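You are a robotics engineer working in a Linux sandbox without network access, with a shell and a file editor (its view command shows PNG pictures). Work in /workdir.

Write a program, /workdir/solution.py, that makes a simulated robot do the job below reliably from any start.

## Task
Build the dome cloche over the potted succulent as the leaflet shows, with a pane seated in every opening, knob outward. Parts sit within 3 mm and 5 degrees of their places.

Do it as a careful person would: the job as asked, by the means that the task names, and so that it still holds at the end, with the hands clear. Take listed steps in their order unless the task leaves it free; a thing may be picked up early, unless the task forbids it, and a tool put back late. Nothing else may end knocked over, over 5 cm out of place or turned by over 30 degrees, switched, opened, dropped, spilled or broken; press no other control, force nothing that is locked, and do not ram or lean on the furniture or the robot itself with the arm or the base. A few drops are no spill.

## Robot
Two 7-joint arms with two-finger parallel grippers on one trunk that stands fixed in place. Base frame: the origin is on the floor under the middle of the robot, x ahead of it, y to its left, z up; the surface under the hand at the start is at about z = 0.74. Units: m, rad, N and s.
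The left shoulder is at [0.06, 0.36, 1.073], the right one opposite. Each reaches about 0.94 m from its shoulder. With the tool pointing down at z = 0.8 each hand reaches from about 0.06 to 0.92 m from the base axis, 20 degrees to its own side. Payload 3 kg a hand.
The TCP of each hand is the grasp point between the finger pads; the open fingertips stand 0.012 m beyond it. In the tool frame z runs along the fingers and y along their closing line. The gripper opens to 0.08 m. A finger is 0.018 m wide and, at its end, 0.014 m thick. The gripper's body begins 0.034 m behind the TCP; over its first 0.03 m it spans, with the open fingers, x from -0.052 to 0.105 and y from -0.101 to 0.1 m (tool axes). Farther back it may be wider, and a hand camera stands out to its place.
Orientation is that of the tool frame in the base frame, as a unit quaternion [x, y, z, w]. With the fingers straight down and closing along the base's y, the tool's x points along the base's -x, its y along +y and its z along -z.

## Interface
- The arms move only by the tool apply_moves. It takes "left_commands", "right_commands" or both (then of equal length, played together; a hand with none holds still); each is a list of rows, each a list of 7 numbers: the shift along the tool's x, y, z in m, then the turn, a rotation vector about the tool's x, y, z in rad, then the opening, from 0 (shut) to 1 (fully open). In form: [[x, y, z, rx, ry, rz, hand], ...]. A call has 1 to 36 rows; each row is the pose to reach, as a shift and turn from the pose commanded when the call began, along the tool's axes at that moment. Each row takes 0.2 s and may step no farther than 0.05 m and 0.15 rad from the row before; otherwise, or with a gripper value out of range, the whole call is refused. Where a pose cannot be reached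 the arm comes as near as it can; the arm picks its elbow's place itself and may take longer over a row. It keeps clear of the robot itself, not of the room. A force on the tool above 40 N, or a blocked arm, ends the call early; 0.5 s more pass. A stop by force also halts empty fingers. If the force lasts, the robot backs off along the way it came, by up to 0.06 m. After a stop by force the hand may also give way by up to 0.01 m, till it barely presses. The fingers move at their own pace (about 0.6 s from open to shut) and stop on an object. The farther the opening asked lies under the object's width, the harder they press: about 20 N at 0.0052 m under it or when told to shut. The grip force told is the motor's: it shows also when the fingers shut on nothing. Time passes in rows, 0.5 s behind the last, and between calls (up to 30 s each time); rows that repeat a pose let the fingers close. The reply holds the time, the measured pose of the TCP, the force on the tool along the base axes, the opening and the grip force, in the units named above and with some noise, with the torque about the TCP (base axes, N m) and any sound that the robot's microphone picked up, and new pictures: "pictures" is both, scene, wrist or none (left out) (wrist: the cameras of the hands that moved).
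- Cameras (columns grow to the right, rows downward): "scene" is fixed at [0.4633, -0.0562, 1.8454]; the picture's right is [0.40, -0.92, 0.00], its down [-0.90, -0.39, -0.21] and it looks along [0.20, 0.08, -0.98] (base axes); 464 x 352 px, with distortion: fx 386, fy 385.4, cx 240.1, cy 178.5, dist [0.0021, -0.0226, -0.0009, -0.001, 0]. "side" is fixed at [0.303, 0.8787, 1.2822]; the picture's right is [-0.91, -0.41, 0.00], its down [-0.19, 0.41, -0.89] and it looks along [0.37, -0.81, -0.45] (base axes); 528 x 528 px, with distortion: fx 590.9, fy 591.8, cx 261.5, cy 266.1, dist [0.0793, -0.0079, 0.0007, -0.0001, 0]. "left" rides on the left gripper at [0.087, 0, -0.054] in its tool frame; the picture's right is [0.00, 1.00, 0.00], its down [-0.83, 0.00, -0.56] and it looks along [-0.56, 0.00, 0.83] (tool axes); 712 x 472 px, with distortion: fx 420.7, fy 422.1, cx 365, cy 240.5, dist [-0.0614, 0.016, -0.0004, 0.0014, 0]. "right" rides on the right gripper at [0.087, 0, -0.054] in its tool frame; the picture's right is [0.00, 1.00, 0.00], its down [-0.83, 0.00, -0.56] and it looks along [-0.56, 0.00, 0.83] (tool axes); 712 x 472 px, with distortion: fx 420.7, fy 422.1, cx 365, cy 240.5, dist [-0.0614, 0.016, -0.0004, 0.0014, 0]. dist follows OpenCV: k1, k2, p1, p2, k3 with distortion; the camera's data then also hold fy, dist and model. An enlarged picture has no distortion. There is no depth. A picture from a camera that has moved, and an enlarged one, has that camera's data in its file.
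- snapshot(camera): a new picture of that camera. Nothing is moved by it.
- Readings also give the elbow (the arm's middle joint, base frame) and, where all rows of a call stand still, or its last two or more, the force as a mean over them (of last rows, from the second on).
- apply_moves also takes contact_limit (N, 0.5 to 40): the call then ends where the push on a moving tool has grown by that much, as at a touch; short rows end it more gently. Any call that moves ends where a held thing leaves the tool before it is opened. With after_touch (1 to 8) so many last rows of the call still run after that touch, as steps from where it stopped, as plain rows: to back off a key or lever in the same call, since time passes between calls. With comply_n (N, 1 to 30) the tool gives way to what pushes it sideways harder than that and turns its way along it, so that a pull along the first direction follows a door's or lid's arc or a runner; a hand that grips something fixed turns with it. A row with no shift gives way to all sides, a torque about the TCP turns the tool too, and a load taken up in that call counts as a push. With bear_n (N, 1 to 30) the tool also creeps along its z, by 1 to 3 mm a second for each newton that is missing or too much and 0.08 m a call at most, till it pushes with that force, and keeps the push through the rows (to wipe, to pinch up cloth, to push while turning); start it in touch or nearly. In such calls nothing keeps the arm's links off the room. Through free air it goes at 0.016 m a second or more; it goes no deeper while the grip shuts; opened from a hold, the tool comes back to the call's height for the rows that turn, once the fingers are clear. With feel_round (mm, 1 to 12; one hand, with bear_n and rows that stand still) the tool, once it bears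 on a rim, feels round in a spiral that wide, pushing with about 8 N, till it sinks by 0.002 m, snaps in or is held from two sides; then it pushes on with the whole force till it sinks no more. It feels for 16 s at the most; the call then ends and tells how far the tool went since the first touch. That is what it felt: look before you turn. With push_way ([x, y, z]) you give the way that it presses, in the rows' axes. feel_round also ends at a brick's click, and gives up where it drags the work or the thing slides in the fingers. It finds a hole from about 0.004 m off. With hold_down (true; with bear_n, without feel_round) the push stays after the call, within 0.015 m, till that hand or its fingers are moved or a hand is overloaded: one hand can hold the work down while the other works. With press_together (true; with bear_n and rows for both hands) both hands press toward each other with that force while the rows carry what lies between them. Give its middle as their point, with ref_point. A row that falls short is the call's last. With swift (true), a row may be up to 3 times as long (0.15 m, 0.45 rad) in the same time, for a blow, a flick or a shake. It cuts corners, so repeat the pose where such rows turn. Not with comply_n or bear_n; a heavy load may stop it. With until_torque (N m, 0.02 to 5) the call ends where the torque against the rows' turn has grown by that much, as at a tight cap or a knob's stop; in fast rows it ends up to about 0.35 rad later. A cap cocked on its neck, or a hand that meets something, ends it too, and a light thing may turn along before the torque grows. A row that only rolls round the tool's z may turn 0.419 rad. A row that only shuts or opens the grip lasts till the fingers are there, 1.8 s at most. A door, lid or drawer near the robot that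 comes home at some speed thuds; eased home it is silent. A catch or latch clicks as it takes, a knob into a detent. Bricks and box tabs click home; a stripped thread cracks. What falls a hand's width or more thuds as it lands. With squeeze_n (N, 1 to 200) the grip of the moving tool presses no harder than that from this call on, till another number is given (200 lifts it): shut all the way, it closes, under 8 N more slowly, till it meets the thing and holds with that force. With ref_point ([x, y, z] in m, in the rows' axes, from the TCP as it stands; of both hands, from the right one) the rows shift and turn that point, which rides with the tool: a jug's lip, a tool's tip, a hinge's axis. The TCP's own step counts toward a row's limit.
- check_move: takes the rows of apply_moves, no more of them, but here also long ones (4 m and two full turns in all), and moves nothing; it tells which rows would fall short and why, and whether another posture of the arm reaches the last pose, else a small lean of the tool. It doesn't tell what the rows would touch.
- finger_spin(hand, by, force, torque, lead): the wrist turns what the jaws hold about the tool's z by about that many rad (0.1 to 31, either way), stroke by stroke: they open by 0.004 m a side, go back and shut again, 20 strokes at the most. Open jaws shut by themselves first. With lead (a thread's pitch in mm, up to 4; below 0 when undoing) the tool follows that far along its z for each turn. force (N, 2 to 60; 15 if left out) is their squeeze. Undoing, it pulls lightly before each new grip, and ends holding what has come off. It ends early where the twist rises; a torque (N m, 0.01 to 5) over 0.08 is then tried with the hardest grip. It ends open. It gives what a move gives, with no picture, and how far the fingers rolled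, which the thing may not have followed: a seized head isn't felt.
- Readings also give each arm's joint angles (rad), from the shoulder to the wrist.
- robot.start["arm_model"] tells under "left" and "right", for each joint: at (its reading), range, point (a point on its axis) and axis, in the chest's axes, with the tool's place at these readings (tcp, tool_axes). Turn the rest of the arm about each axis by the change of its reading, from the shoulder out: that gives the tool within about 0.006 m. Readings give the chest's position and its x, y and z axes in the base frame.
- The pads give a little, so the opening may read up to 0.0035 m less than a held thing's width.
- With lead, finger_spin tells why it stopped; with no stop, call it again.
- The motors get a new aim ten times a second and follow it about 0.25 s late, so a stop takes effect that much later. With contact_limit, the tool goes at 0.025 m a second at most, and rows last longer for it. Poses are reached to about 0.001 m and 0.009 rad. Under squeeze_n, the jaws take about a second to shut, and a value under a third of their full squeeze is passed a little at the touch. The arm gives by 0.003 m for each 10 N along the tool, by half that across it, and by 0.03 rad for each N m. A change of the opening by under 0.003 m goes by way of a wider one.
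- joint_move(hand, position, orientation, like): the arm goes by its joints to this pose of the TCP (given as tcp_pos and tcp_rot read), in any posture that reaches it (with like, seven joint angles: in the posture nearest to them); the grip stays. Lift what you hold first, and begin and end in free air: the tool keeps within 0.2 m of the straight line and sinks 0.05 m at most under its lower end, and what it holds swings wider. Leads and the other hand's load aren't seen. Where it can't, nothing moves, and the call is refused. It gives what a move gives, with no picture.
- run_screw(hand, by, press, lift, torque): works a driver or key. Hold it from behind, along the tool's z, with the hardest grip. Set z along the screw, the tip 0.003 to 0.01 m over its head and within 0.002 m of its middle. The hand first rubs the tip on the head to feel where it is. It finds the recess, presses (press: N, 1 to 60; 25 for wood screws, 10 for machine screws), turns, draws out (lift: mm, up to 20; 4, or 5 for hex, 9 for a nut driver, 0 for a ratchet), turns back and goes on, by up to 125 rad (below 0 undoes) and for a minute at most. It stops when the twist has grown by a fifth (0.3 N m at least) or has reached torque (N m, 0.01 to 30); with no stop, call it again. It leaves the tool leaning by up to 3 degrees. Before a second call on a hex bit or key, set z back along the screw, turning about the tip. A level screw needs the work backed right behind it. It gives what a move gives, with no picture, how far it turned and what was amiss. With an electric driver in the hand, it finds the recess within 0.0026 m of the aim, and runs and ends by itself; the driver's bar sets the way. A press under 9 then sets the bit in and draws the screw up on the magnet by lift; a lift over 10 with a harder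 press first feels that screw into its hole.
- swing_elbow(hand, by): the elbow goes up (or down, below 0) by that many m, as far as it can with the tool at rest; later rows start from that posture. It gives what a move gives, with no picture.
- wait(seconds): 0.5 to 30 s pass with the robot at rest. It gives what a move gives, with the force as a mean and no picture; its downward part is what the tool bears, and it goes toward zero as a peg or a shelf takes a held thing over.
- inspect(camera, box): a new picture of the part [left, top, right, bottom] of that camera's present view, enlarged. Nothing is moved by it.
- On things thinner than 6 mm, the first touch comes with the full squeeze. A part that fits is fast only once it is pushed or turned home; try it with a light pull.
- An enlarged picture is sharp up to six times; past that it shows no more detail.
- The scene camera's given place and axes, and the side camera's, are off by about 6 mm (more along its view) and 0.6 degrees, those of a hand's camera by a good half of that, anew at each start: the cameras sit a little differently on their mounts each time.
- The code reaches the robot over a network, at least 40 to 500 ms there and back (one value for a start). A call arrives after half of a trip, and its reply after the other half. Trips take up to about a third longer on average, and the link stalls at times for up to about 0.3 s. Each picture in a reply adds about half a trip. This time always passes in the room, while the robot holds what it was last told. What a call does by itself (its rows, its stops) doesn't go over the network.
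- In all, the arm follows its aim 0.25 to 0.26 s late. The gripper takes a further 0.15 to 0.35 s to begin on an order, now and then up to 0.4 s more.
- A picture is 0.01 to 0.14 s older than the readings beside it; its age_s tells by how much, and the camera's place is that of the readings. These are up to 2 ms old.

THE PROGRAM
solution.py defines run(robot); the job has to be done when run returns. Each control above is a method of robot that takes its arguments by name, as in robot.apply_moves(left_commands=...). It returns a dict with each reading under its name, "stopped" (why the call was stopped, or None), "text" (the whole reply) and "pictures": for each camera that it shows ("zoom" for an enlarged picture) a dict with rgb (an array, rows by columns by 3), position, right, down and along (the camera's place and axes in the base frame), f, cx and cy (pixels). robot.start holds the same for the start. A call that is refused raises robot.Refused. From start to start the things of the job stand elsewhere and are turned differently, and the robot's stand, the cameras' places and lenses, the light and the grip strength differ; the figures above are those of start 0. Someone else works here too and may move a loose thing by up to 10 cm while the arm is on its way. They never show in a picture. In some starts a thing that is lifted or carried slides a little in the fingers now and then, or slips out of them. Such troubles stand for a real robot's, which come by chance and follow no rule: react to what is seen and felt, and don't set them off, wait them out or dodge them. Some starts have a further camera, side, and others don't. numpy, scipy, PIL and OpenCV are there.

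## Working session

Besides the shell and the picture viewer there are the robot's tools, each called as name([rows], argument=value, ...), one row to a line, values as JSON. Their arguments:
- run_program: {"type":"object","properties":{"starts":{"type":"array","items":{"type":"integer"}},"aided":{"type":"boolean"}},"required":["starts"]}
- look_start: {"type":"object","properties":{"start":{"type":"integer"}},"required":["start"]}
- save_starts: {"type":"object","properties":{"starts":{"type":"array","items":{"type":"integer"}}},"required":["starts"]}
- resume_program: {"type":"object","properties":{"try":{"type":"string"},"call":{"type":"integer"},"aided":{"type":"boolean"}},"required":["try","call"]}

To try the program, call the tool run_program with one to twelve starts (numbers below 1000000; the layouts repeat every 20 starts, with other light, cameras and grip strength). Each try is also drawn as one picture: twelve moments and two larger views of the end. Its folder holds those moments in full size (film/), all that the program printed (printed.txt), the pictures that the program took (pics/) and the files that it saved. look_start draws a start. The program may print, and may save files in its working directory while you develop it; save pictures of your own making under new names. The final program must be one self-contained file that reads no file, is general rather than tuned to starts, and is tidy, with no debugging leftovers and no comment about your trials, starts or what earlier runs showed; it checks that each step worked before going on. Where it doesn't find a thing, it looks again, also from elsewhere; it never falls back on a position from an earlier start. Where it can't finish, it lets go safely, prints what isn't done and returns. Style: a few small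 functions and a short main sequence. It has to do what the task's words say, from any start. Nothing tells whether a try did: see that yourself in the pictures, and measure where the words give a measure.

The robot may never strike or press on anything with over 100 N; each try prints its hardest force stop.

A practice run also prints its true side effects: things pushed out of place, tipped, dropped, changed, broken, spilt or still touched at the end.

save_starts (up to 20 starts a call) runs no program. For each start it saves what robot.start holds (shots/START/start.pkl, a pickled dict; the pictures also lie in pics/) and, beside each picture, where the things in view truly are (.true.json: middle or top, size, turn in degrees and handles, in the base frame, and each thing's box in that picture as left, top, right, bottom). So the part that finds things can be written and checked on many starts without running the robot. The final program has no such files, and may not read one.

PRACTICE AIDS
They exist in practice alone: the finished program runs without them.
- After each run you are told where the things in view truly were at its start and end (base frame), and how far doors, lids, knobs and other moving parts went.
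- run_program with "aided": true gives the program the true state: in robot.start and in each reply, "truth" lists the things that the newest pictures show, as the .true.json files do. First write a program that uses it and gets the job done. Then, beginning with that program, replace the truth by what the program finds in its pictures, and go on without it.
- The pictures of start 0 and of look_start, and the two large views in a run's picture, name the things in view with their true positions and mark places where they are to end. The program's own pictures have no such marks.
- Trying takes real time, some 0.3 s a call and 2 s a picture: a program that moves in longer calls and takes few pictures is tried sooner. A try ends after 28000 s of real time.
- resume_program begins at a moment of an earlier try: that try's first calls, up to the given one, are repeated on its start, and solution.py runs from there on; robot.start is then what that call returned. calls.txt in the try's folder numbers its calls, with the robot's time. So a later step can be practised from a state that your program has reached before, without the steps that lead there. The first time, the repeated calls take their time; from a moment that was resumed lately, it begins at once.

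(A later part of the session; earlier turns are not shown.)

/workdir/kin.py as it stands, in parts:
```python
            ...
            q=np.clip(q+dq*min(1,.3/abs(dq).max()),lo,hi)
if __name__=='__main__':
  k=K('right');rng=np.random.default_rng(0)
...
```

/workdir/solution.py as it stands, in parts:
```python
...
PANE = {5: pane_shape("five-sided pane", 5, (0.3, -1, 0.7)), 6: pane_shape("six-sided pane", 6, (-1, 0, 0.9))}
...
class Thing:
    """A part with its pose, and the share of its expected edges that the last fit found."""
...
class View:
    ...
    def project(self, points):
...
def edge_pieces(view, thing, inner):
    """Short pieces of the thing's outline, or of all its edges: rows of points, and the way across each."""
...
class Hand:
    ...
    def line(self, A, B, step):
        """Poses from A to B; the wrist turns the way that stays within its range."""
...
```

```bash
cd /workdir && ls runs/004_start0 runs/004_start0/* | head -120; cut -c1-330 runs/004_start0/printed.txt
```

```text
runs/004_start0/calls.txt
runs/004_start0/film.png
runs/004_start0/fit001.pkl
runs/004_start0/fit002.pkl
runs/004_start0/fit003.pkl
runs/004_start0/fit004.pkl
runs/004_start0/fit005.pkl
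runs/004_start0/fit006.pkl
runs/004_start0/fit007.pkl
runs/004_start0/fit008.pkl
runs/004_start0/fit009.pkl
runs/004_start0/fit010.pkl
runs/004_start0/fit011.pkl
runs/004_start0/fit012.pkl
runs/004_start0/fit013.pkl
runs/004_start0/fit014.pkl
runs/004_start0/fit015.pkl
runs/004_start0/fit016.pkl
runs/004_start0/fit017.pkl
runs/004_start0/fit018.pkl
runs/004_start0/fit019.pkl
runs/004_start0/fit020.pkl
runs/004_start0/fit021.pkl
runs/004_start0/fit022.pkl
runs/004_start0/fit023.pkl
runs/004_start0/printed.txt
runs/004_start0/solution.py

runs/004_start0:
calls.txt
film
film.png
fit001.pkl
fit002.pkl
fit003.pkl
fit004.pkl
fit005.pkl
fit006.pkl
fit007.pkl
fit008.pkl
fit009.pkl
fit010.pkl
fit011.pkl
fit012.pkl
fit013.pkl
fit014.pkl
fit015.pkl
fit016.pkl
fit017.pkl
fit018.pkl
fit019.pkl
fit020.pkl
fit021.pkl
fit022.pkl
fit023.pkl
pics
printed.txt
solution.py

runs/004_start0/film:
00_0s.png
01_12s.png
02_38s.png
03_51s.png
04_72s.png
05_84s.png
06_105s.png
07_118s.png
08_142s.png
09_158s.png
10_186s.png
11_196s.png

runs/004_start0/pics:
000_left.json
000_left.png
000_right.json
000_right.png
000_scene.json
000_scene.png
000_side.json
000_side.png
001_left.json
001_left.png
002_left.json
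002_left.png
004_left.json
004_left.png
006_left.json
006_left.png
007_left.json
007_left.png
010_right.json
010_right.png
012_right.json
012_right.png
013_right.json
013_right.png
015_right.json
015_right.png
016_right.json
016_right.png
025_right.json
025_right.png
034_right.json
034_right.png
037_left.json
037_left.png
043_left.json
043_left.png
049_left.json
049_left.png
050_left.json
050_left.png
057_left.json
057_left.png
060_right.json
060_right.png
070_right.json
070_right.png
t2 l move<travel<look n6 [ 672.3  249.  1090.6] yaw -0.2 tilt 15.1 err [-0.1 -1.  -0.4] [-0.5  1.1  4. ] op 80.0/0N F[-0.3  0.3  0.6] M[0.01, 0.03, 0.0] q[0.1 0.4 0.  1.4 0.  1.6 0.2] 
t7 l move<travel<look n12 [692.8 315.4 974.7] yaw 60.1 tilt 0.1 err [ 0.1  0.4 -0.6] [ 1.  -1.7 -1.8] op 80.0/0N F[0.2 0.1 0.2] M[-0.01, 0.0, 0.0] q[ 0.2  0.4 -0.1  1.8  0.1  0.9  1.1] 
t12 l move<travel<look n21 [729.  395.7 989.6] yaw -59.8 tilt 19.9 err [0.3 0.5 0.9] [-1.  -2.3 -3.8] op 80.0/0N F[ 0.2 -0.  -0.3] M[0.0, 0.02, -0.02] q[-0.   0.6  0.1  1.5 -0.3  1.3 -0.9] 
t17 l move<travel<look n17 [726.4 385.  991.2] yaw -170.1 tilt 24.9 err [ 0.7 -0.3 -0.5] [-0.1 -1.3  2.3] op 80.0/0N F[ 0.2 -0.4  0.3] M[-0.02, 0.01, -0.03] q[-0.4  0.3  0.4  2.  -0.4  0.4 -2.7] 
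  FIT 1 frame [740.2 385.6 740. ] yaw 17.4 tilt 0.0 s0.65 moved [ 5.8 -2.3  0. ] [-0.   0.  -0.6] (calibrate 0.1s)
  MOUNT [-3.6  2.9 -0.7] [-1.8 -0.6  1.7] table 0.04 [0.65]
t22 l move<travel<look n19 [734.3 168.3 944.5] yaw -59.9 tilt 10.2 err [-0.1 -0.4  0.8] [ 3.7  3.8 -1.9] op 80.0/0N F[ 0.1 -0.3 -0. ] M[-0.02, -0.02, 0.0] q[ 0.2  0.7  0.2  1.4 -0.2  1.2 -0.6] 
  FIT 2 deck [763.3 124.4 740. ] yaw 7.0 tilt 0.0 s1.00 moved [ 4.9 -4.1  0. ] [-0. -0.  1.] (survey 0.0s)
t26 l move<travel<park n11 [620.1 419.4 969.4] yaw -0.1 tilt 0.4 err [-0.1 -0.6  0.6] [ 2. -6.  2.] op 80.0/0N F[ 0.1 -0.2 -0.4] M[0.01, -0.01, -0.02] q[-0.1  0.2 -0.   2.1  0.   0.8 -0.1] 
t29 r move<travel<look n8 [ 692.7 -169.5 1060.7] yaw 0.1 tilt 14.8 err [-1.1  0.5  1. ] [ 0.3 -3.2 -2. ] op 80.1/0N F[0.1 0.4 0.3] M[0.01, -0.01, -0.02] q[0.2 0.5 0.1 1.3 0.  1.6 0.3] 
t32 r move<travel<look n12 [ 709.6 -130.2  943.6] yaw -60.3 tilt 0.4 err [ 0.2 -1.6 -1.4] [ 6.2 -1.3  4.5] op 80.1/0N F[ 0.3  0.  -0.1] M[0.04, -0.01, -0.04] q[ 0.4  0.6 -0.1  1.6  0.   1.   1.4] 
t38 r move<travel<look n21 [ 746.9 -209.2  957.8] yaw 60.1 tilt 19.6 err [-0.3 -0.1  0.5] [-5.  -6.3 -1.8] op 80.1/0N F[ 0.1 -0.3 -0. ] M[0.03, -0.01, 0.02] q[ 0.2  0.8  0.2  1.2 -0.3  1.5 -0.7] 
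t42 r move<travel<look n17 [ 744.2 -199.2  958.5] yaw 170.0 tilt 25.3 err [0.3 0.3 0.1] [-1.8  5.1 -0.5] op 80.1/0N F[0.  0.  0.2] M[0.0, -0.02, 0.02] q[-0.1  0.5  0.4  1.9 -0.7  0.5 -2.2] 
  FIT 3 five-sided pane [ 728.1 -101.6  748. ] yaw 16.5 tilt 0.0 s1.00 moved [-3.2 -0.3  0. ] [-0.   0.  -0.5] (calibrate 0.3s)
  FIT 3 five-sided pane [ 806.7 -107.9  748. ] yaw 13.5 tilt 0.0 s1.00 moved [-3.7 -0.1  0. ] [-0.   0.   0.1] (calibrate 0.3s)
  MOUNT [-3.  -2.6  2.5] [ 1.   5.5 -2. ] table 0.01 [1.0, 1.0, 0.96, 1.0, 1.0, 1.0, 0.99, 1.0, 0.98, 1.0, 1.0]
t45 r move<travel<place_pot n7 [ 861.1 -121.   830.3] yaw -165.0 tilt 29.9 err [-0.1  0.   0.7] [ 2.4 -1.   0.9] op 80.1/0N F[0.7 0.  0. ] M[0.04, 0.01, 0.03] q[-0.   1.1  0.5  1.2 -0.8  0.4 -2.7] 
  FIT 4 pot [ 889.8 -113.3  748. ] yaw 0.0 tilt 0.0 s0.00 moved [0. 0. 0.] [0. 0. 0.] (place_pot 0.0s)
t47 r move<settle<place_pot n4 [ 888.9 -112.8  779.1] yaw -164.8 tilt 30.1 err [-0.6 -0.7 -0.4] [ 1.3  1.  -3.8] op 80.1/0N F[ 0.1 -0.2  0.6] M[-0.01, -0.01, -0.01] q[ 0.   1.4  0.5  0.8 -0.8  0.5 -2.8] 
t48 r move<settle<place_pot n2 [ 889.5 -114.   779.2] yaw -164.8 tilt 30.1 err [-0.4  0.6 -0.4] [ 1.3  1.  -3.8] op 80.1/0N F[ 0.3 -0.2  0.8] M[0.02, 0.03, -0.01] q[ 0.   1.4  0.5  0.8 -0.8  0.5 -2.8] 
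t49 r move<settle<place_pot n2 [ 890.3 -112.9  778.7] yaw -165.4 tilt 30.0 err [ 0.3 -0.3  0.6] [-5.1  0.3  5. ] op 80.1/0N F[ 0.3  0.1 -0.3] M[-0.01, 0.01, 0.04] q[ 0.   1.4  0.5  0.8 -0.8  0.5 -2.8] 
t51 r move<settle<place_pot n2 [ 889.6 -113.6  779.2] yaw -164.8 tilt 30.1 err [-0.2  0.2 -0.3] [ 1.3  1.  -3.8] op 80.1/0N F[0.4 0.3 0.1] M[0.03, 0.01, 0.02] q[ 0.   1.4  0.5  0.8 -0.8  0.5 -2.8] 
t53 r grip<place_pot<run n2 [ 889.7 -113.6  779.4] yaw -164.8 tilt 30.1 err [ 0.2  0.  -0.1] [ 0. -0.  0.] op 46.1/20N F[0.1 0.1 0.1] M[0.01, -0.01, 0.03] q[ 0.   1.4  0.5  0.8 -0.8  0.5 -2.8] 
t54 r move<place_pot<run n3 [ 889.8 -113.8  807.8] yaw -164.9 tilt 30.0 err [ 0.2  0.2 -0.3] [-2.5 -0.7  1.7] op 46.1/19N F[-0.6 -0.8 -0.4] M[-0.01, 0.02, -0.01] q[ 0.   1.3  0.5  0.9 -0.8  0.5 -2.8] 
t58 r move<place_pot<run n13 [762.8 124.  805.5] yaw -164.8 tilt 30.1 err [-0.2  0.  -0.3] [0. 0. 0.] op 46.1/20N F[-0.2  0.1 -1.1] M[0.0, 0.0, -0.02] q[ 0.4  1.2  0.3  1.  -0.9  0.6 -2.3] 
  FIT 5 pot [764.  123.1 773. ] yaw 1.9 tilt 8.2 s0.50 moved [ 1.  -1.2 -1.1] [3.9 7.2 1.9] (place_pot 0.0s)
  FIT 6 deck [763.2 124.9 740. ] yaw 7.5 tilt 0.0 s0.73 moved [-0.   0.5 -0. ] [0.  0.  0.5] (place_pot 0.0s)
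t60 r move<settle<place_pot n3 [758.7 128.1 796.4] yaw -165.1 tilt 36.0 err [0.8 0.1 0.1] [ 2.7 -7.6  0.2] op 46.1/20N F[ 0.6 -0.9 -1.5] M[0.03, 0.01, 0.04] q[ 0.5  1.2  0.2  1.  -1.   0.5 -2.1] 
t61 r move<settle<place_pot n2 [757.9 129.  795.9] yaw -165.1 tilt 36.7 err [ 0.1 -1.   0. ] [-2.6  4.5 -1.4] op 46.1/20N F[ 0.4 -0.2 -0.2] M[0.02, -0.02, 0.0] q[ 0.5  1.2  0.2  1.  -1.   0.5 -2.1] 
t62 r move<settle<place_pot n2 [758.2 127.9 795.6] yaw -165.2 tilt 36.5 err [-0.1  0.1  0.4] [3.  0.8 2.5] op 46.1/20N F[-0.2  0.3  0. ] M[0.01, 0.02, 0.03] q[ 0.5  1.2  0.2  1.  -1.   0.5 -2.1] 
t64 r move<settle<place_pot n2 [757.8 128.4 796.1] yaw -165.0 tilt 36.4 err [-0.  -0.4 -0.2] [-1.2 -1.7 -3.1] op 46.1/20N F[-0.4 -1.   0.2] M[-0.02, 0.03, 0.02] q[ 0.5  1.2  0.2  1.  -1.   0.5 -2.1] 
t65 r press<place_pot<run n9 [757.8 128.2 796.1] yaw -165.0 tilt 36.3 err [  7.5   1.1 -10.7] [-0.9 -3.6 -3.1] op 46.1/20N F[ 0.5 -0.5  0.6] M[-0.01, 0.03, 0.0] q[ 0.5  1.2  0.2  1.  -1.   0.5 -2.1] stopped in row 3 (right hand): the force on the tool changed by as much as was asked; the commanded pose now lies on the row's line
t67 r grip<place_pot<run n2 [757.7 128.2 796. ] yaw -165.0 tilt 36.3 err [-0.1 -0.   0. ] [0. 0. 0.] op 80.2/0N F[ 0.1 -0.1  0.1] M[-0.02, 0.05, 0.02] q[ 0.5  1.2  0.2  1.  -1.   0.5 -2.1] 
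t68 r move<place_pot<run n4 [716.6 124.3 852.6] yaw -165.0 tilt 36.4 err [ 0.2  0.1 -0.1] [-0.2  1.9  0. ] op 80.2/0N F[-0.5 -0.3 -0. ] M[0.01, -0.01, 0.04] q[ 0.5  1.   0.2  1.3 -1.   0.5 -2. ] 
  FIT 7 pot [762.9 124.9 764.1] yaw 0.1 tilt 0.3 s0.00 moved [ 0. -0.  0.] [-0. -0.  0.] (place_pot 0.0s)
t72 r move<travel<park n12 [ 618.  -240.   968.2] yaw 149.8 tilt 0.4 err [-1.7  1.   1.8] [ 5.3 -3.5  2.8] op 80.2/0N F[ 0.   0.4 -0.2] M[0.04, -0.01, -0.01] q[-0.2  0.2  0.4  2.1 -0.1  0.8 -2.3] 
t74 l move<travel<pinch n7 [758.2 408.5 926.5] yaw -36.6 tilt 0.3 err [-0.8 -0.4  0. ] [ 3.1 -3.1  0.9] op 29.6/0N F[ 0.7  0.2 -0.1] M[0.01, -0.04, 0.02] q[-0.1  0.6  0.1  1.6 -0.   1.  -0.7] 
  FIT 8 frame [740.2 385.4 740.1] yaw 17.4 tilt 0.0 s0.82 moved [-0.1 -0.2  0. ] [-0. -0. -0.] (pinch 0.0s)
t78 l move<pinch<place_frame n7 [757.8 410.5 836.8] yaw -36.6 tilt 0.2 err [ 0.8  1.1 -0.2] [-1.3  2.6  0.7] op 29.6/0N F[0.3 0.4 0.1] M[0.03, -0.04, 0.02] q[-0.1  0.8  0.   1.6 -0.   0.8 -0.7] 
t79 l grip<pinch<place_frame n2 [757.  410.1 836.9] yaw -36.5 tilt 0.3 err [ 0.4 -0.8 -0.1] [-1.9  0.6 -2.5] op 11.8/20N F[-0.2 -0.   0.3] M[0.1, 0.12, 0.03] q[-0.1  0.7  0.   1.6 -0.   0.8 -0.7] 
t84 l move<place_frame<run n20 [783.9 146.7 920.4] yaw -46.4 tilt 0.2 err [0.4 0.2 0.4] [-0.5 -1.6  0.5] op 11.7/21N F[-0.7 -0.4 -1.8] M[0.04, -0.02, 0.0] q[ 0.2  0.8  0.1  1.2 -0.1  1.1 -0.5] 
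t86 l move<place_frame<run n5 [783.4 146.9 886.2] yaw -46.3 tilt 0.3 err [ 0.8 -0.  -0.4] [-1.2 -3.5 -1.4] op 11.7/20N F[-0.1 -0.3 -1.7] M[0.06, -0.02, 0.0] q[ 0.2  0.9  0.1  1.2 -0.1  1.  -0.5] 
  FIT 9 frame [765.4 125.5 784.3] yaw 9.6 tilt 2.5 s0.35 moved [ 2.5 -0.1 -5. ] [1.7 2.1 2. ] (place_frame 0.0s)
  FIT 10 deck [763.2 124.9 740. ] yaw 7.5 tilt 0.0 s0.00 moved [0. 0. 0.] [ 0. -0.  0.] (place_frame 0.0s)
t88 l move<settle<place_frame n2 [778.6 147.8 867.2] yaw -48.2 tilt 2.2 err [-0.4  0.1 -0.2] [ 4.   5.5 -4. ] op 11.7/20N F[ 0.  -0.4 -2.2] M[0.07, -0.04, 0.01] q[ 0.2  0.8  0.1  1.3 -0.1  0.9 -0.5] 
t89 l move<settle<place_frame n2 [778.3 147.9 867.1] yaw -48.7 tilt 2.5 err [-0.1 -0.  -0.1] [-2.   1.5  5. ] op 11.7/20N F[-0.6  0.3 -1.2] M[0.1, -0.01, -0.04] q[ 0.2  0.8  0.1  1.3 -0.1  0.9 -0.5] 
t92 l press<place_frame<run n10 [778.9 147.6 858.7] yaw -48.5 tilt 2.5 err [-1.   0.3 -5.6] [-2.   1.6  2.4] op 11.7/20N F[ 0.7 -0.5  0.3] M[0.0, 0.0, 0.05] q[ 0.2  0.9  0.1  1.3 -0.1  0.9 -0.5] stopped in row 9 (left hand): the force on the tool changed by as much as was asked; the commanded pose now lies on the row's line, as 
t93 l grip<place_frame<run n2 [779.  147.6 858.7] yaw -48.5 tilt 2.5 err [-0.1  0.1  0. ] [0. 0. 0.] op 29.6/0N F[-0.1  0.1 -0. ] M[-0.02, -0.04, -0.03] q[ 0.2  0.9  0.1  1.3 -0.1  0.9 -0.5] 
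t95 l move<place_frame<run n5 [774.1 149.9 948. ] yaw -48.5 tilt 2.5 err [ 1.4 -0.5  0.5] [ 0.  0. -0.] op 29.6/0N F[-0.4  0.1  0.3] M[-0.02, -0.02, 0.02] q[ 0.2  0.7  0.2  1.3 -0.1  1.  -0.5] 
  FIT 11 frame [764.  124.6 754.1] yaw 6.7 tilt 0.1 s0.80 moved [ 0.8 -0.4  0.1] [-0.1 -0.  -0.8] (place_frame 0.0s)
t97 l move<travel<pinch n7 [736.3 121.  940.8] yaw -83.4 tilt 0.4 err [-0.3  1.5 -0.3] [-1.  -7.1  1.2] op 29.6/0N F[-0.1 -0.3 -0.2] M[0.03, -0.02, 0.02] q[ 0.1  0.7  0.3  1.5 -0.2  1.  -1. ] 
  FIT 12 frame [763.8 124.8 754. ] yaw 6.7 tilt 0.0 s0.81 moved [-0.2  0.3  0. ] [-0. -0. -0.] (pinch 0.0s)
t100 l move<pinch<turn_to n7 [733.4 122.2 849.5] yaw -83.4 tilt 0.3 err [ 1. -1.  1.] [4.  4.5 0.5] op 29.6/0N F[ 0.3 -0.4  0.3] M[-0.02, 0.02, 0.01] q[ 0.1  0.8  0.2  1.5 -0.2  0.9 -1. ] 
t102 l grip<pinch<turn_to n2 [733.6 122.1 849.8] yaw -83.4 tilt 0.3 err [-0.1  0.2 -0.3] [-0.  0.  0.] op 11.7/20N F[-0.   0.1 -0. ] M[-0.01, 0.03, 0.02] q[ 0.1  0.8  0.2  1.5 -0.2  0.9 -1. ] 
t105 l turn_to<run<run n11 [737.3 109.5 851.2] yaw -59.0 tilt 0.5 err [ 0.3  0.4 -1.4] [ 1.6  1.6 16.6] op 17.7/20N F[-2.7  3.7  2.1] M[0.02, 0.07, -0.56] q[ 0.2  0.8  0.2  1.4 -0.1  0.9 -0.6] 
t107 l grip<turn_to<run n2 [737.3 109.4 851.2] yaw -59.1 tilt 0.5 err [-0.1 -0.1 -0. ] [-0.   0.   1.7] op 30.2/0N F[ 0.   0.2 -0.2] M[0.0, -0.04, 0.0] q[ 0.2  0.8  0.2  1.4 -0.1  0.9 -0.6] 
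t108 l move<turn_to<run n5 [737.7 107.5 969.2] yaw -58.2 tilt 0.3 err [-1.1 -1.3  2. ] [ -1.9  -3.5 -16.1] op 30.2/0N F[-0.2  0.1  0.4] M[-0.01, -0.01, -0.01] q[ 0.2  0.7  0.2  1.4 -0.1  1.1 -0.6] 
  FIT 13 frame [765.4 118.7 754.1] yaw 16.8 tilt 0.0 s0.42 moved [-1.4 -5.9  0. ] [  0.   -0.  -14.3] (turn_to 0.0s)
t112 l move<travel<park n10 [619.2 421.2 971.4] yaw 0.5 tilt 0.4 err [ 0.8  1.2 -1.4] [ 2. -6. -8.] op 30.2/0N F[ 0.3 -0.2 -0.5] M[-0.01, -0.04, -0.02] q[-0.   0.2 -0.1  2.1  0.   0.8 -0.1] 
t114 r move<travel<glaze n6 [ 643.2 -184.6  825. ] yaw 151.2 tilt 0.0 err [1. 0. 0.] [-0.   0.   4.8] op 36.6/0N F[ 0.3  0.2 -0.6] M[-0.01, 0.01, -0.01] q[-0.   0.6  0.3  2.  -0.3  0.6 -2.1] 
  FIT 14 five-sided pane [ 642.5 -182.4  748. ] yaw 151.3 tilt 0.0 s1.00 moved [ 0.6 -1.6  0. ] [ 0.  -0.  -0.1] (glaze 0.0s)
t116 r move<settle<glaze n4 [ 641.7 -182.5  765.1] yaw 151.6 tilt 0.3 err [-0.7  0.5 -0.1] [-2.9 -3.4 -5.6] op 36.6/0N F[0.  0.1 0. ] M[-0.01, -0.02, 0.07] q[-0.   0.7  0.3  1.9 -0.4  0.5 -2.1] 
t117 r move<settle<glaze n2 [ 642.7 -182.   765.1] yaw 151.2 tilt 0.4 err [-0.  -0.4 -0.1] [6.8 2.4 2.6] op 36.6/0N F[-0.6 -0.3 -0.3] M[-0.03, 0.01, 0.0] q[-0.   0.7  0.3  1.9 -0.4  0.5 -2.1] 
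t118 r move<settle<glaze n2 [ 642.7 -182.5  764.9] yaw 151.2 tilt 0.5 err [0.2 0.  0.1] [-7.3  3.9  2.6] op 36.6/0N F[ 0.   0.2 -0.3] M[0.0, 0.0, -0.04] q[ 0.   0.7  0.3  1.9 -0.4  0.5 -2.1] 
t120 r move<settle<glaze n2 [ 643.  -182.7  765. ] yaw 151.8 tilt 0.2 err [0.6 0.1 0. ] [-1.  -3.9 -7.6] op 36.6/0N F[-0.6 -0.5  0. ] M[-0.02, 0.0, -0.03] q[-0.   0.7  0.3  1.9 -0.4  0.5 -2.1] 
t121 r grip<glaze<run n2 [ 643.  -182.6  765. ] yaw 151.8 tilt 0.2 err [-0.  -0.1  0. ] [ 0.  0. -0.] op 12.8/20N F[-0.1 -0.1  0.1] M[0.0, -0.01, -0.02] q[-0.   0.7  0.3  1.9 -0.4  0.5 -2.1] 
t123 r move<glaze<run n3 [ 641.8 -182.8  799.9] yaw 151.6 tilt 0.2 err [-1.   0.7  0.1] [ 0.  -0.   2.4] op 12.8/20N F[ 0.  -0.5 -0.1] M[-0.02, 0.01, 0.01] q[-0.   0.6  0.3  2.  -0.3  0.6 -2.1] 
t126 r move<travel<glaze n13 [614.8 171.7 832.5] yaw 161.3 tilt 63.5 err [ 1.5 -0.4 -0.4] [ 1.3  4.3 -1.7] op 12.8/20N F[ 0.4  0.3 -0.4] M[0.04, 0.0, 0.02] q[ 1.1  1.  -0.3  1.4 -1.2  0.9 -1. ] 
t128 r move<glaze<run n4 [643.9 160.8 815. ] yaw 160.8 tilt 63.0 err [-0.3  0.3  0.3] [ 0.1 -4.1  6. ] op 12.8/20N F[ 0.3  0.1 -0.5] M[0.01, 0.02, 0.03] q[ 1.1  1.1 -0.3  1.3 -1.2  0.9 -1. ] 
  FIT 15 five-sided pane [658.5 156.5 807.5] yaw 160.7 tilt 63.1 s1.00 moved [-0.7 -0.8 -0.1] [ 0.3 -0.1  0.4] (glaze 0.0s)
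  FIT 16 frame [765.5 118.7 754. ] yaw 16.4 tilt 0.0 s0.39 moved [ 0.1 -0.  -0. ] [ 0.  -0.  -0.4] (glaze 0.0s)
t130 r move<settle<glaze n2 [659.  155.2 807.2] yaw 160.7 tilt 63.3 err [0.6 0.5 0.1] [4.1 0.1 0.9] op 12.8/20N F[-0.3  0.7 -0.3] M[-0.01, 0.0, -0.03] q[ 1.   1.1 -0.3  1.2 -1.2  0.9 -1. ] 
t131 r move<settle<glaze n2 [658.7 156.  806.2] yaw 160.3 tilt 63.7 err [-0.6 -0.1  0.1] [-7.8  6.9 -1. ] op 12.8/20N F[ 1.5  1.1 -0.1] M[0.01, 0.01, 0.0] q[ 1.   1.1 -0.3  1.2 -1.2  0.9 -1. ] 
t132 r move<settle<glaze n2 [658.7 155.8 806.1] yaw 160.8 tilt 63.0 err [-0.6  0.1  0.2] [ 1.3 -6.2 -3.9] op 12.8/20N F[ 0.2 -0.2  0.5] M[0.01, -0.07, 0.01] q[ 1.   1.1 -0.3  1.2 -1.2  0.9 -1. ] 
t134 r move<settle<glaze n2 [658.7 156.1 807.1] yaw 160.7 tilt 63.3 err [ 0.2 -0.2 -0.4] [4.1 0.1 0.9] op 12.8/20N F[-0.2 -1.2 -0.8] M[-0.01, -0.02, 0.01] q[ 1.   1.1 -0.3  1.2 -1.2  0.9 -1. ] 
t135 r press<glaze<run n7 [660.1 156.2 807.2] yaw 160.7 tilt 63.3 err [ 0.9 -0.8 -9.3] [4.1 0.1 0.9] op 12.8/20N F[ 0.3 -0.1 -0.2] M[0.01, 0.0, 0.03] q[ 1.   1.1 -0.3  1.2 -1.2  0.9 -1. ] stopped in row 3 (right hand): the force on the tool changed by as much as was asked; the commanded pose now lies on the row's line, as far al
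seat error [-0.9 -0.8  6.3] [-0.2  0.  -0.1]
t137 r grip<glaze<run n2 [660.1 156.3 807.2] yaw 160.5 tilt 63.4 err [-0.  -0.1 -0. ] [-2.7  0.1  0.6] op 32.1/0N F[-0.1  0.   0.1] M[0.01, -0.02, 0.02] q[ 1.   1.1 -0.3  1.2 -1.2  0.9 -1. ] 
t139 r move<glaze<run n6 [608.1 173.8 833.5] yaw 160.5 tilt 63.4 err [-1.1  0.6 -0.8] [-0. -0.  0.] op 32.1/0N F[-0.   0.1 -0. ] M[-0.03, 0.0, -0.02] q[ 1.1  1.  -0.2  1.4 -1.2  0.9 -0.9] 
  FIT 17 five-sided pane [674.8 151.9 799.8] yaw 160.5 tilt 63.4 s0.00 moved [ 0. -0.  0.] [ 0. -0.  0.] (glaze 0.0s)
seen error [-0.9 -0.8  6.3] [-0.2  0.  -0.1]
t142 r move<travel<park n12 [ 620.5 -240.6  970. ] yaw 149.9 tilt 0.2 err [0.7 0.3 0. ] [2.4 1.4 2.2] op 32.1/0N F[-0.3  1.  -0.2] M[-0.01, 0.01, 0.0] q[ 0.1  0.2  0.1  2.1 -0.   0.8 -2.4] 
t147 l move<travel<pinch n21 [748.7 143.4 940.9] yaw -145.7 tilt 0.2 err [ 0.1 -0.3 -0.4] [ 2.5 -1.3  2. ] op 30.2/0N F[ 0.2 -0.5  0.3] M[-0.01, 0.01, 0.0] q[ 0.   0.7  0.4  1.4 -0.3  1.1 -2.1] 
  FIT 18 frame [764.9 118.5 754.1] yaw 13.2 tilt 0.0 s0.76 moved [-0.7 -0.1  0. ] [-0.   0.  -3.2] (pinch 0.0s)
t150 l move<pinch<turn_to n7 [749.3 143.3 850.5] yaw -148.8 tilt 0.2 err [-0.5  0.2  0.1] [-3.8 -1.1 -0.3] op 30.2/0N F[ 0.2  0.6 -0.8] M[-0.01, 0.0, -0.03] q[ 0.   0.8  0.3  1.4 -0.3  0.9 -2.1] 
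t152 l grip<pinch<turn_to n2 [749.3 143.3 850.6] yaw -148.8 tilt 0.2 err [-0.   0.  -0.1] [ 0. -0.  0.] op 11.6/20N F[ 0.1 -0.3  0.2] M[0.05, 0.01, 0.02] q[ 0.   0.8  0.3  1.4 -0.3  0.9 -2.1] 
t158 l turn_to<run<run n27 [738.1 108.9 850.2] yaw -59.3 tilt 0.4 err [ 0.7 -0.3  0.4] [-0.4  5.7 23.6] op 21.3/20N F[-0.1 -0.3  0.3] M[0.01, 0.04, -0.56] q[ 0.3  0.8  0.1  1.4 -0.1  0.9 -0.6] 
t160 l grip<turn_to<run n2 [738.6 108.4 849.7] yaw -57.8 tilt 0.4 err [-0.7  0.2  0.5] [  1.1   1.8 -26.8] op 30.5/0N F[0.1 0.2 0. ] M[0.0, 0.0, -0.05] q[ 0.3  0.8  0.1  1.4 -0.1  0.9 -0.6] 
t162 l move<turn_to<run n6 [738.  107.9 970.6] yaw -57.8 tilt 0.4 err [ 0.7 -0.4 -0.9] [ 0. -0. -0.] op 30.5/0N F[-0.1 -0.2  0.8] M[0.03, 0.01, -0.01] q[ 0.3  0.6  0.1  1.4 -0.1  1.1 -0.6] 
  FIT 19 frame [766.8 115.7 754.1] yaw 95.0 tilt 0.0 s0.32 moved [-9.7 -1.9 -0. ] [ 0.  -0.  -7.7] (turn_to 0.0s)
t165 l move<travel<park n10 [621.3 421.4 968.2] yaw -0.3 tilt 0.3 err [-1.3  1.4  1.8] [ 0. -6.  6.] op 30.5/0N F[ 0.1 -0.8  0. ] M[-0.03, 0.0, 0.01] q[ 0.1  0.2 -0.2  2.1  0.   0.8 -0.1] 
t167 r move<travel<glaze n7 [ 719.8 -190.8  824.3] yaw 157.5 tilt 0.1 err [-1.   1.   0.7] [-0.4 -2.  -0.8] op 36.2/0N F[ 0.6  0.  -0.4] M[-0.03, -0.01, 0.0] q[ 0.2  0.7  0.1  1.7 -0.1  0.8 -2.5] 
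  FIT 20 five-sided pane [ 721.3 -188.9  748. ] yaw 157.4 tilt 0.0 s1.00 moved [ 0.4 -1.4  0. ] [ 0.  -0.  -0.1] (glaze 0.0s)
t169 r move<settle<glaze n4 [ 721.9 -189.5  765. ] yaw 157.5 tilt 0.2 err [0.8 0.3 0. ] [-0.8 -3.9 -2.3] op 36.2/0N F[ 0.4 -0.1 -0.1] M[0.01, 0.0, 0.02] q[ 0.2  0.8  0.1  1.6 -0.1  0.7 -2.5] 
t170 r move<settle<glaze n2 [ 721.3 -188.2  765.4] yaw 157.5 tilt 0.1 err [-0.2 -0.6 -0.4] [-0.4 -2.  -2.3] op 36.2/0N F[0.2 0.6 0. ] M[0.02, 0.01, 0.01] q[ 0.2  0.8  0.1  1.6 -0.1  0.7 -2.5] 
t172 r move<settle<glaze n2 [ 721.2 -188.2  765.5] yaw 157.0 tilt 0.6 err [-0.3 -0.6 -0.5] [-0.  10.2  5.9] op 36.2/0N F[-0.3 -0.2 -0.5] M[0.0, -0.01, -0.02] q[ 0.2  0.8  0.1  1.6 -0.1  0.7 -2.4] 
t173 r move<settle<glaze n2 [ 721.7 -188.6  764.4] yaw 157.5 tilt 0.2 err [ 0.3 -0.4  0.6] [-0.8 -3.9 -2.3] op 36.2/0N F[-0.6 -0.2 -0.6] M[0.0, -0.01, 0.03] q[ 0.2  0.8  0.1  1.6 -0.1  0.7 -2.5] 
t175 r grip<glaze<run n2 [ 721.7 -188.6  764.5] yaw 157.5 tilt 0.1 err [-0.   0.  -0.1] [0.4 2.  0. ] op 13.4/20N F[-0.2 -0.1  0.1] M[0.01, 0.0, 0.01] q[ 0.2  0.8  0.1  1.6 -0.1  0.7 -2.5] 
t176 r move<glaze<run n3 [ 721.5 -188.5  799.5] yaw 157.5 tilt 0.2 err [-0.2 -0.   0. ] [-0.4 -2.   0. ] op 13.4/20N F[ 0.2  0.2 -0.8] M[0.02, 0.01, 0.02] q[ 0.2  0.8  0.   1.6 -0.   0.7 -2.5] 
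t180 r move<travel<glaze n14 [612.  152.6 830.1] yaw 166.9 tilt 63.3 err [-0.3 -0.6  0.7] [-0.5 -1.2  2.3] op 13.4/21N F[-0.3  0.1  0.2] M[0.0, -0.03, -0.03] q[ 1.6  1.2 -0.9  1.6 -0.6  0.4 -1.1] 
t182 r move<glaze<run n4 [642.7 144.3 815.4] yaw 166.9 tilt 63.3 err [0.8 0.6 0.7] [-0.5 -1.2  2.3] op 13.4/20N F[ 0.4  0.1 -0.2] M[0.01, 0.01, 0.0] q[ 1.5  1.2 -0.9  1.5 -0.6  0.4 -1.1] 
  FIT 21 five-sided pane [657.7 141.7 807.7] yaw 167.1 tilt 63.3 s1.00 moved [-0.3 -1.3 -0.5] [-0.1 -0.1  0.3] (glaze 0.0s)
  FIT 22 frame [767.  115.  754.1] yaw 94.4 tilt 0.0 s0.37 moved [-0.7 -0.2 -0. ] [ 0.  -0.  -0.5] (glaze 0.0s)
t183 r move<settle<glaze n2 [655.7 141.8 807.5] yaw 166.6 tilt 63.5 err [-0.3 -0.8 -1.7] [-3.6  1.4 -8.9] op 13.4/20N F[-3.3  0.6  1. ] M[0.01, -0.03, -0.01] q[ 1.4  1.3 -0.9  1.4 -0.6  0.4 -1.2] 
t184 r move<settle<glaze n2 [655.8 141.5 808. ] yaw 166.4 tilt 63.6 err [ 0.2 -0.5 -1.8] [4.7 4.3 1.2] op 13.4/20N F[-4.6  1.7  1.2] M[0.04, -0.03, -0.04] q[ 1.4  1.3 -0.9  1.4 -0.6  0.4 -1.1] 
t186 r move<settle<glaze n2 [656.2 141.9 808. ] yaw 166.2 tilt 63.4 err [ 0.4 -1.  -1.6] [-1.7  0.4 -0.7] op 13.4/20N F[-5.8  1.8  3.8] M[-0.06, -0.05, -0.05] q[ 1.4  1.3 -0.9  1.4 -0.6  0.4 -1.2] 
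t187 r move<settle<glaze n2 [656.1 141.7 807.8] yaw 166.2 tilt 63.4 err [ 0.2 -0.8 -1.5] [ 6.8 -0.6  4.5] op 13.4/20N F[-8.6  2.1  6.2] M[-0.1, -0.14, -0.07] q[ 1.4  1.3 -0.9  1.4 -0.6  0.4 -1.1] 
t188 r press<glaze<run n8 [655.6 140.3 807.5] yaw 166.0 tilt 63.3 err [ -0.2   0.7 -11.5] [ 1.1 -2.2  5.7] op 13.4/20N F[-0.6  0.3 -0.4] M[-0.01, 0.01, -0.04] q[ 1.4  1.3 -0.9  1.4 -0.6  0.4 -1.1] stopped in row 2 (right hand): the force on the tool changed by as much as was asked; the commanded pose now lies on the row's line, 
seat error [0.2 0.7 8.5] [-0.1 -0.1 -0.3]
t190 r grip<glaze<run n2 [655.8 139.7 807.5] yaw 166.1 tilt 63.3 err [0.2 0.5 0.3] [ 1.   0.1 -1.7] op 31.6/0N F[-0.8  0.5  0.4] M[0.02, 0.01, 0.0] q[ 1.4  1.3 -0.9  1.5 -0.6  0.4 -1.1] 
t192 r move<glaze<run n6 [603.5 151.5 833.8] yaw 166.1 tilt 63.2 err [-0.6  0.8  0.3] [-0.2 -1.7 -0.1] op 32.2/0N F[-0.2  0.   0.2] M[0.02, -0.02, -0.03] q[ 1.6  1.2 -0.9  1.6 -0.7  0.5 -1.1] 
  FIT 23 five-sided pane [668.9 138.  799.2] yaw 161.0 tilt 61.9 s0.10 moved [1.4 0.  1.2] [ 3.1 -1.3 -3.3] (glaze 0.0s)
seen error [1.6 0.7 9.7] [ 3.  -1.5 -3.6]
t196 r move<travel<park n12 [ 618.6 -239.8  971.2] yaw 150.2 tilt 0.1 err [-1.3  0.5 -1.2] [ 0.5  1.9 -3.6] op 32.2/0N F[-0.2  1.2 -0.4] M[-0.01, 0.0, 0.01] q[ 0.7  0.2 -0.5  2.1  0.1  0.9 -2.5] 
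END
```

```bash
cd /workdir
cat > ov.py <<'E'
"""ov.py out.png cols scale run/fitNNN.pkl ... : overlay before (red) / after (green)"""
import sys, pickle, numpy as np, cv2, importlib
import solution as S
SH={s.name:s for s in vars(S).values() if isinstance(s,S.Shape)}; SH.update({s.name:s for s in S.PANE.values()})
def load(fn):
    rec=pickle.load(open(fn,'rb')); views=[]
    for d in rec['views']:
        v=object.__new__(S.View); v.__dict__.update(d); v.image=np.float32(cv2.imdecode(d['image'],1)); v.hidden=cv2.imdecode(d['hidden'],0); views.append(v)
    things=[S.Thing(SH[n],p,f) for n,p,f in rec['things']]
    return rec,views,things
def draw(im,v,t,col,k=1):
    pts,_=S.edge_pieces(v,t,t.shape.edges is not None)
    for p in v.project(pts) if len(pts) else []:
        cv2.line(im,tuple(np.int32(((p[0]+.5)*k-.5)*16)),tuple(np.int32(((p[-1]+.5)*k-.5)*16)),col,1,cv2.LINE_AA,4)
def base(v,k=1):
    im=np.uint8(np.clip(v.image,0,255)).copy(); 
    im=cv2.resize(im,None,fx=k,fy=k,interpolation=cv2.INTER_CUBIC if k>1 else cv2.INTER_AREA)
    c,_=cv2.findContours(cv2.resize(v.hidden,None,fx=k,fy=k),cv2.RETR_LIST,cv2.CHAIN_APPROX_SIMPLE); cv2.drawContours(im,c,-1,(255,255,0),1)
    return im
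def sheet(ims,cols,out):
    h=max(i.shape[0] for i in ims); w=max(i.shape[1] for i in ims); rows=-(-len(ims)//cols)
    o=np.zeros((rows*h,cols*w,3),np.uint8)
    for n,i in enumerate(ims): o[n//cols*h:n//cols*h+i.shape[0],n%cols*w:n%cols*w+i.shape[1]]=i
    cv2.imwrite(out,o[...,::-1])
if __name__=='__main__':
    out,cols,k=sys.argv[1],int(sys.argv[2]),float(sys.argv[3]); ims=[]
    for fn in sys.argv[4:]:
        rec,views,things=load(fn); v=views[-1]; im=base(v,k)
        for t,a in zip(things,rec['after']):
            if t.shape.edges is None: draw(im,v,t,(255,0,0),k)
            t.pose=a; draw(im,v,t,(0,255,0),k)
        cv2.putText(im,fn[-7:-4],(5,18),0,.6,(255,255,255),2); ims.append(im)
    sheet(ims,cols,out)
E
R=runs/004_start0; python3 ov.py v/a.png 2 1 $R/fit004.pkl $R/fit005.pkl $R/fit007.pkl $R/fit009.pkl $R/fit013.pkl $R/fit016.pkl
```

```text
(no output)
```

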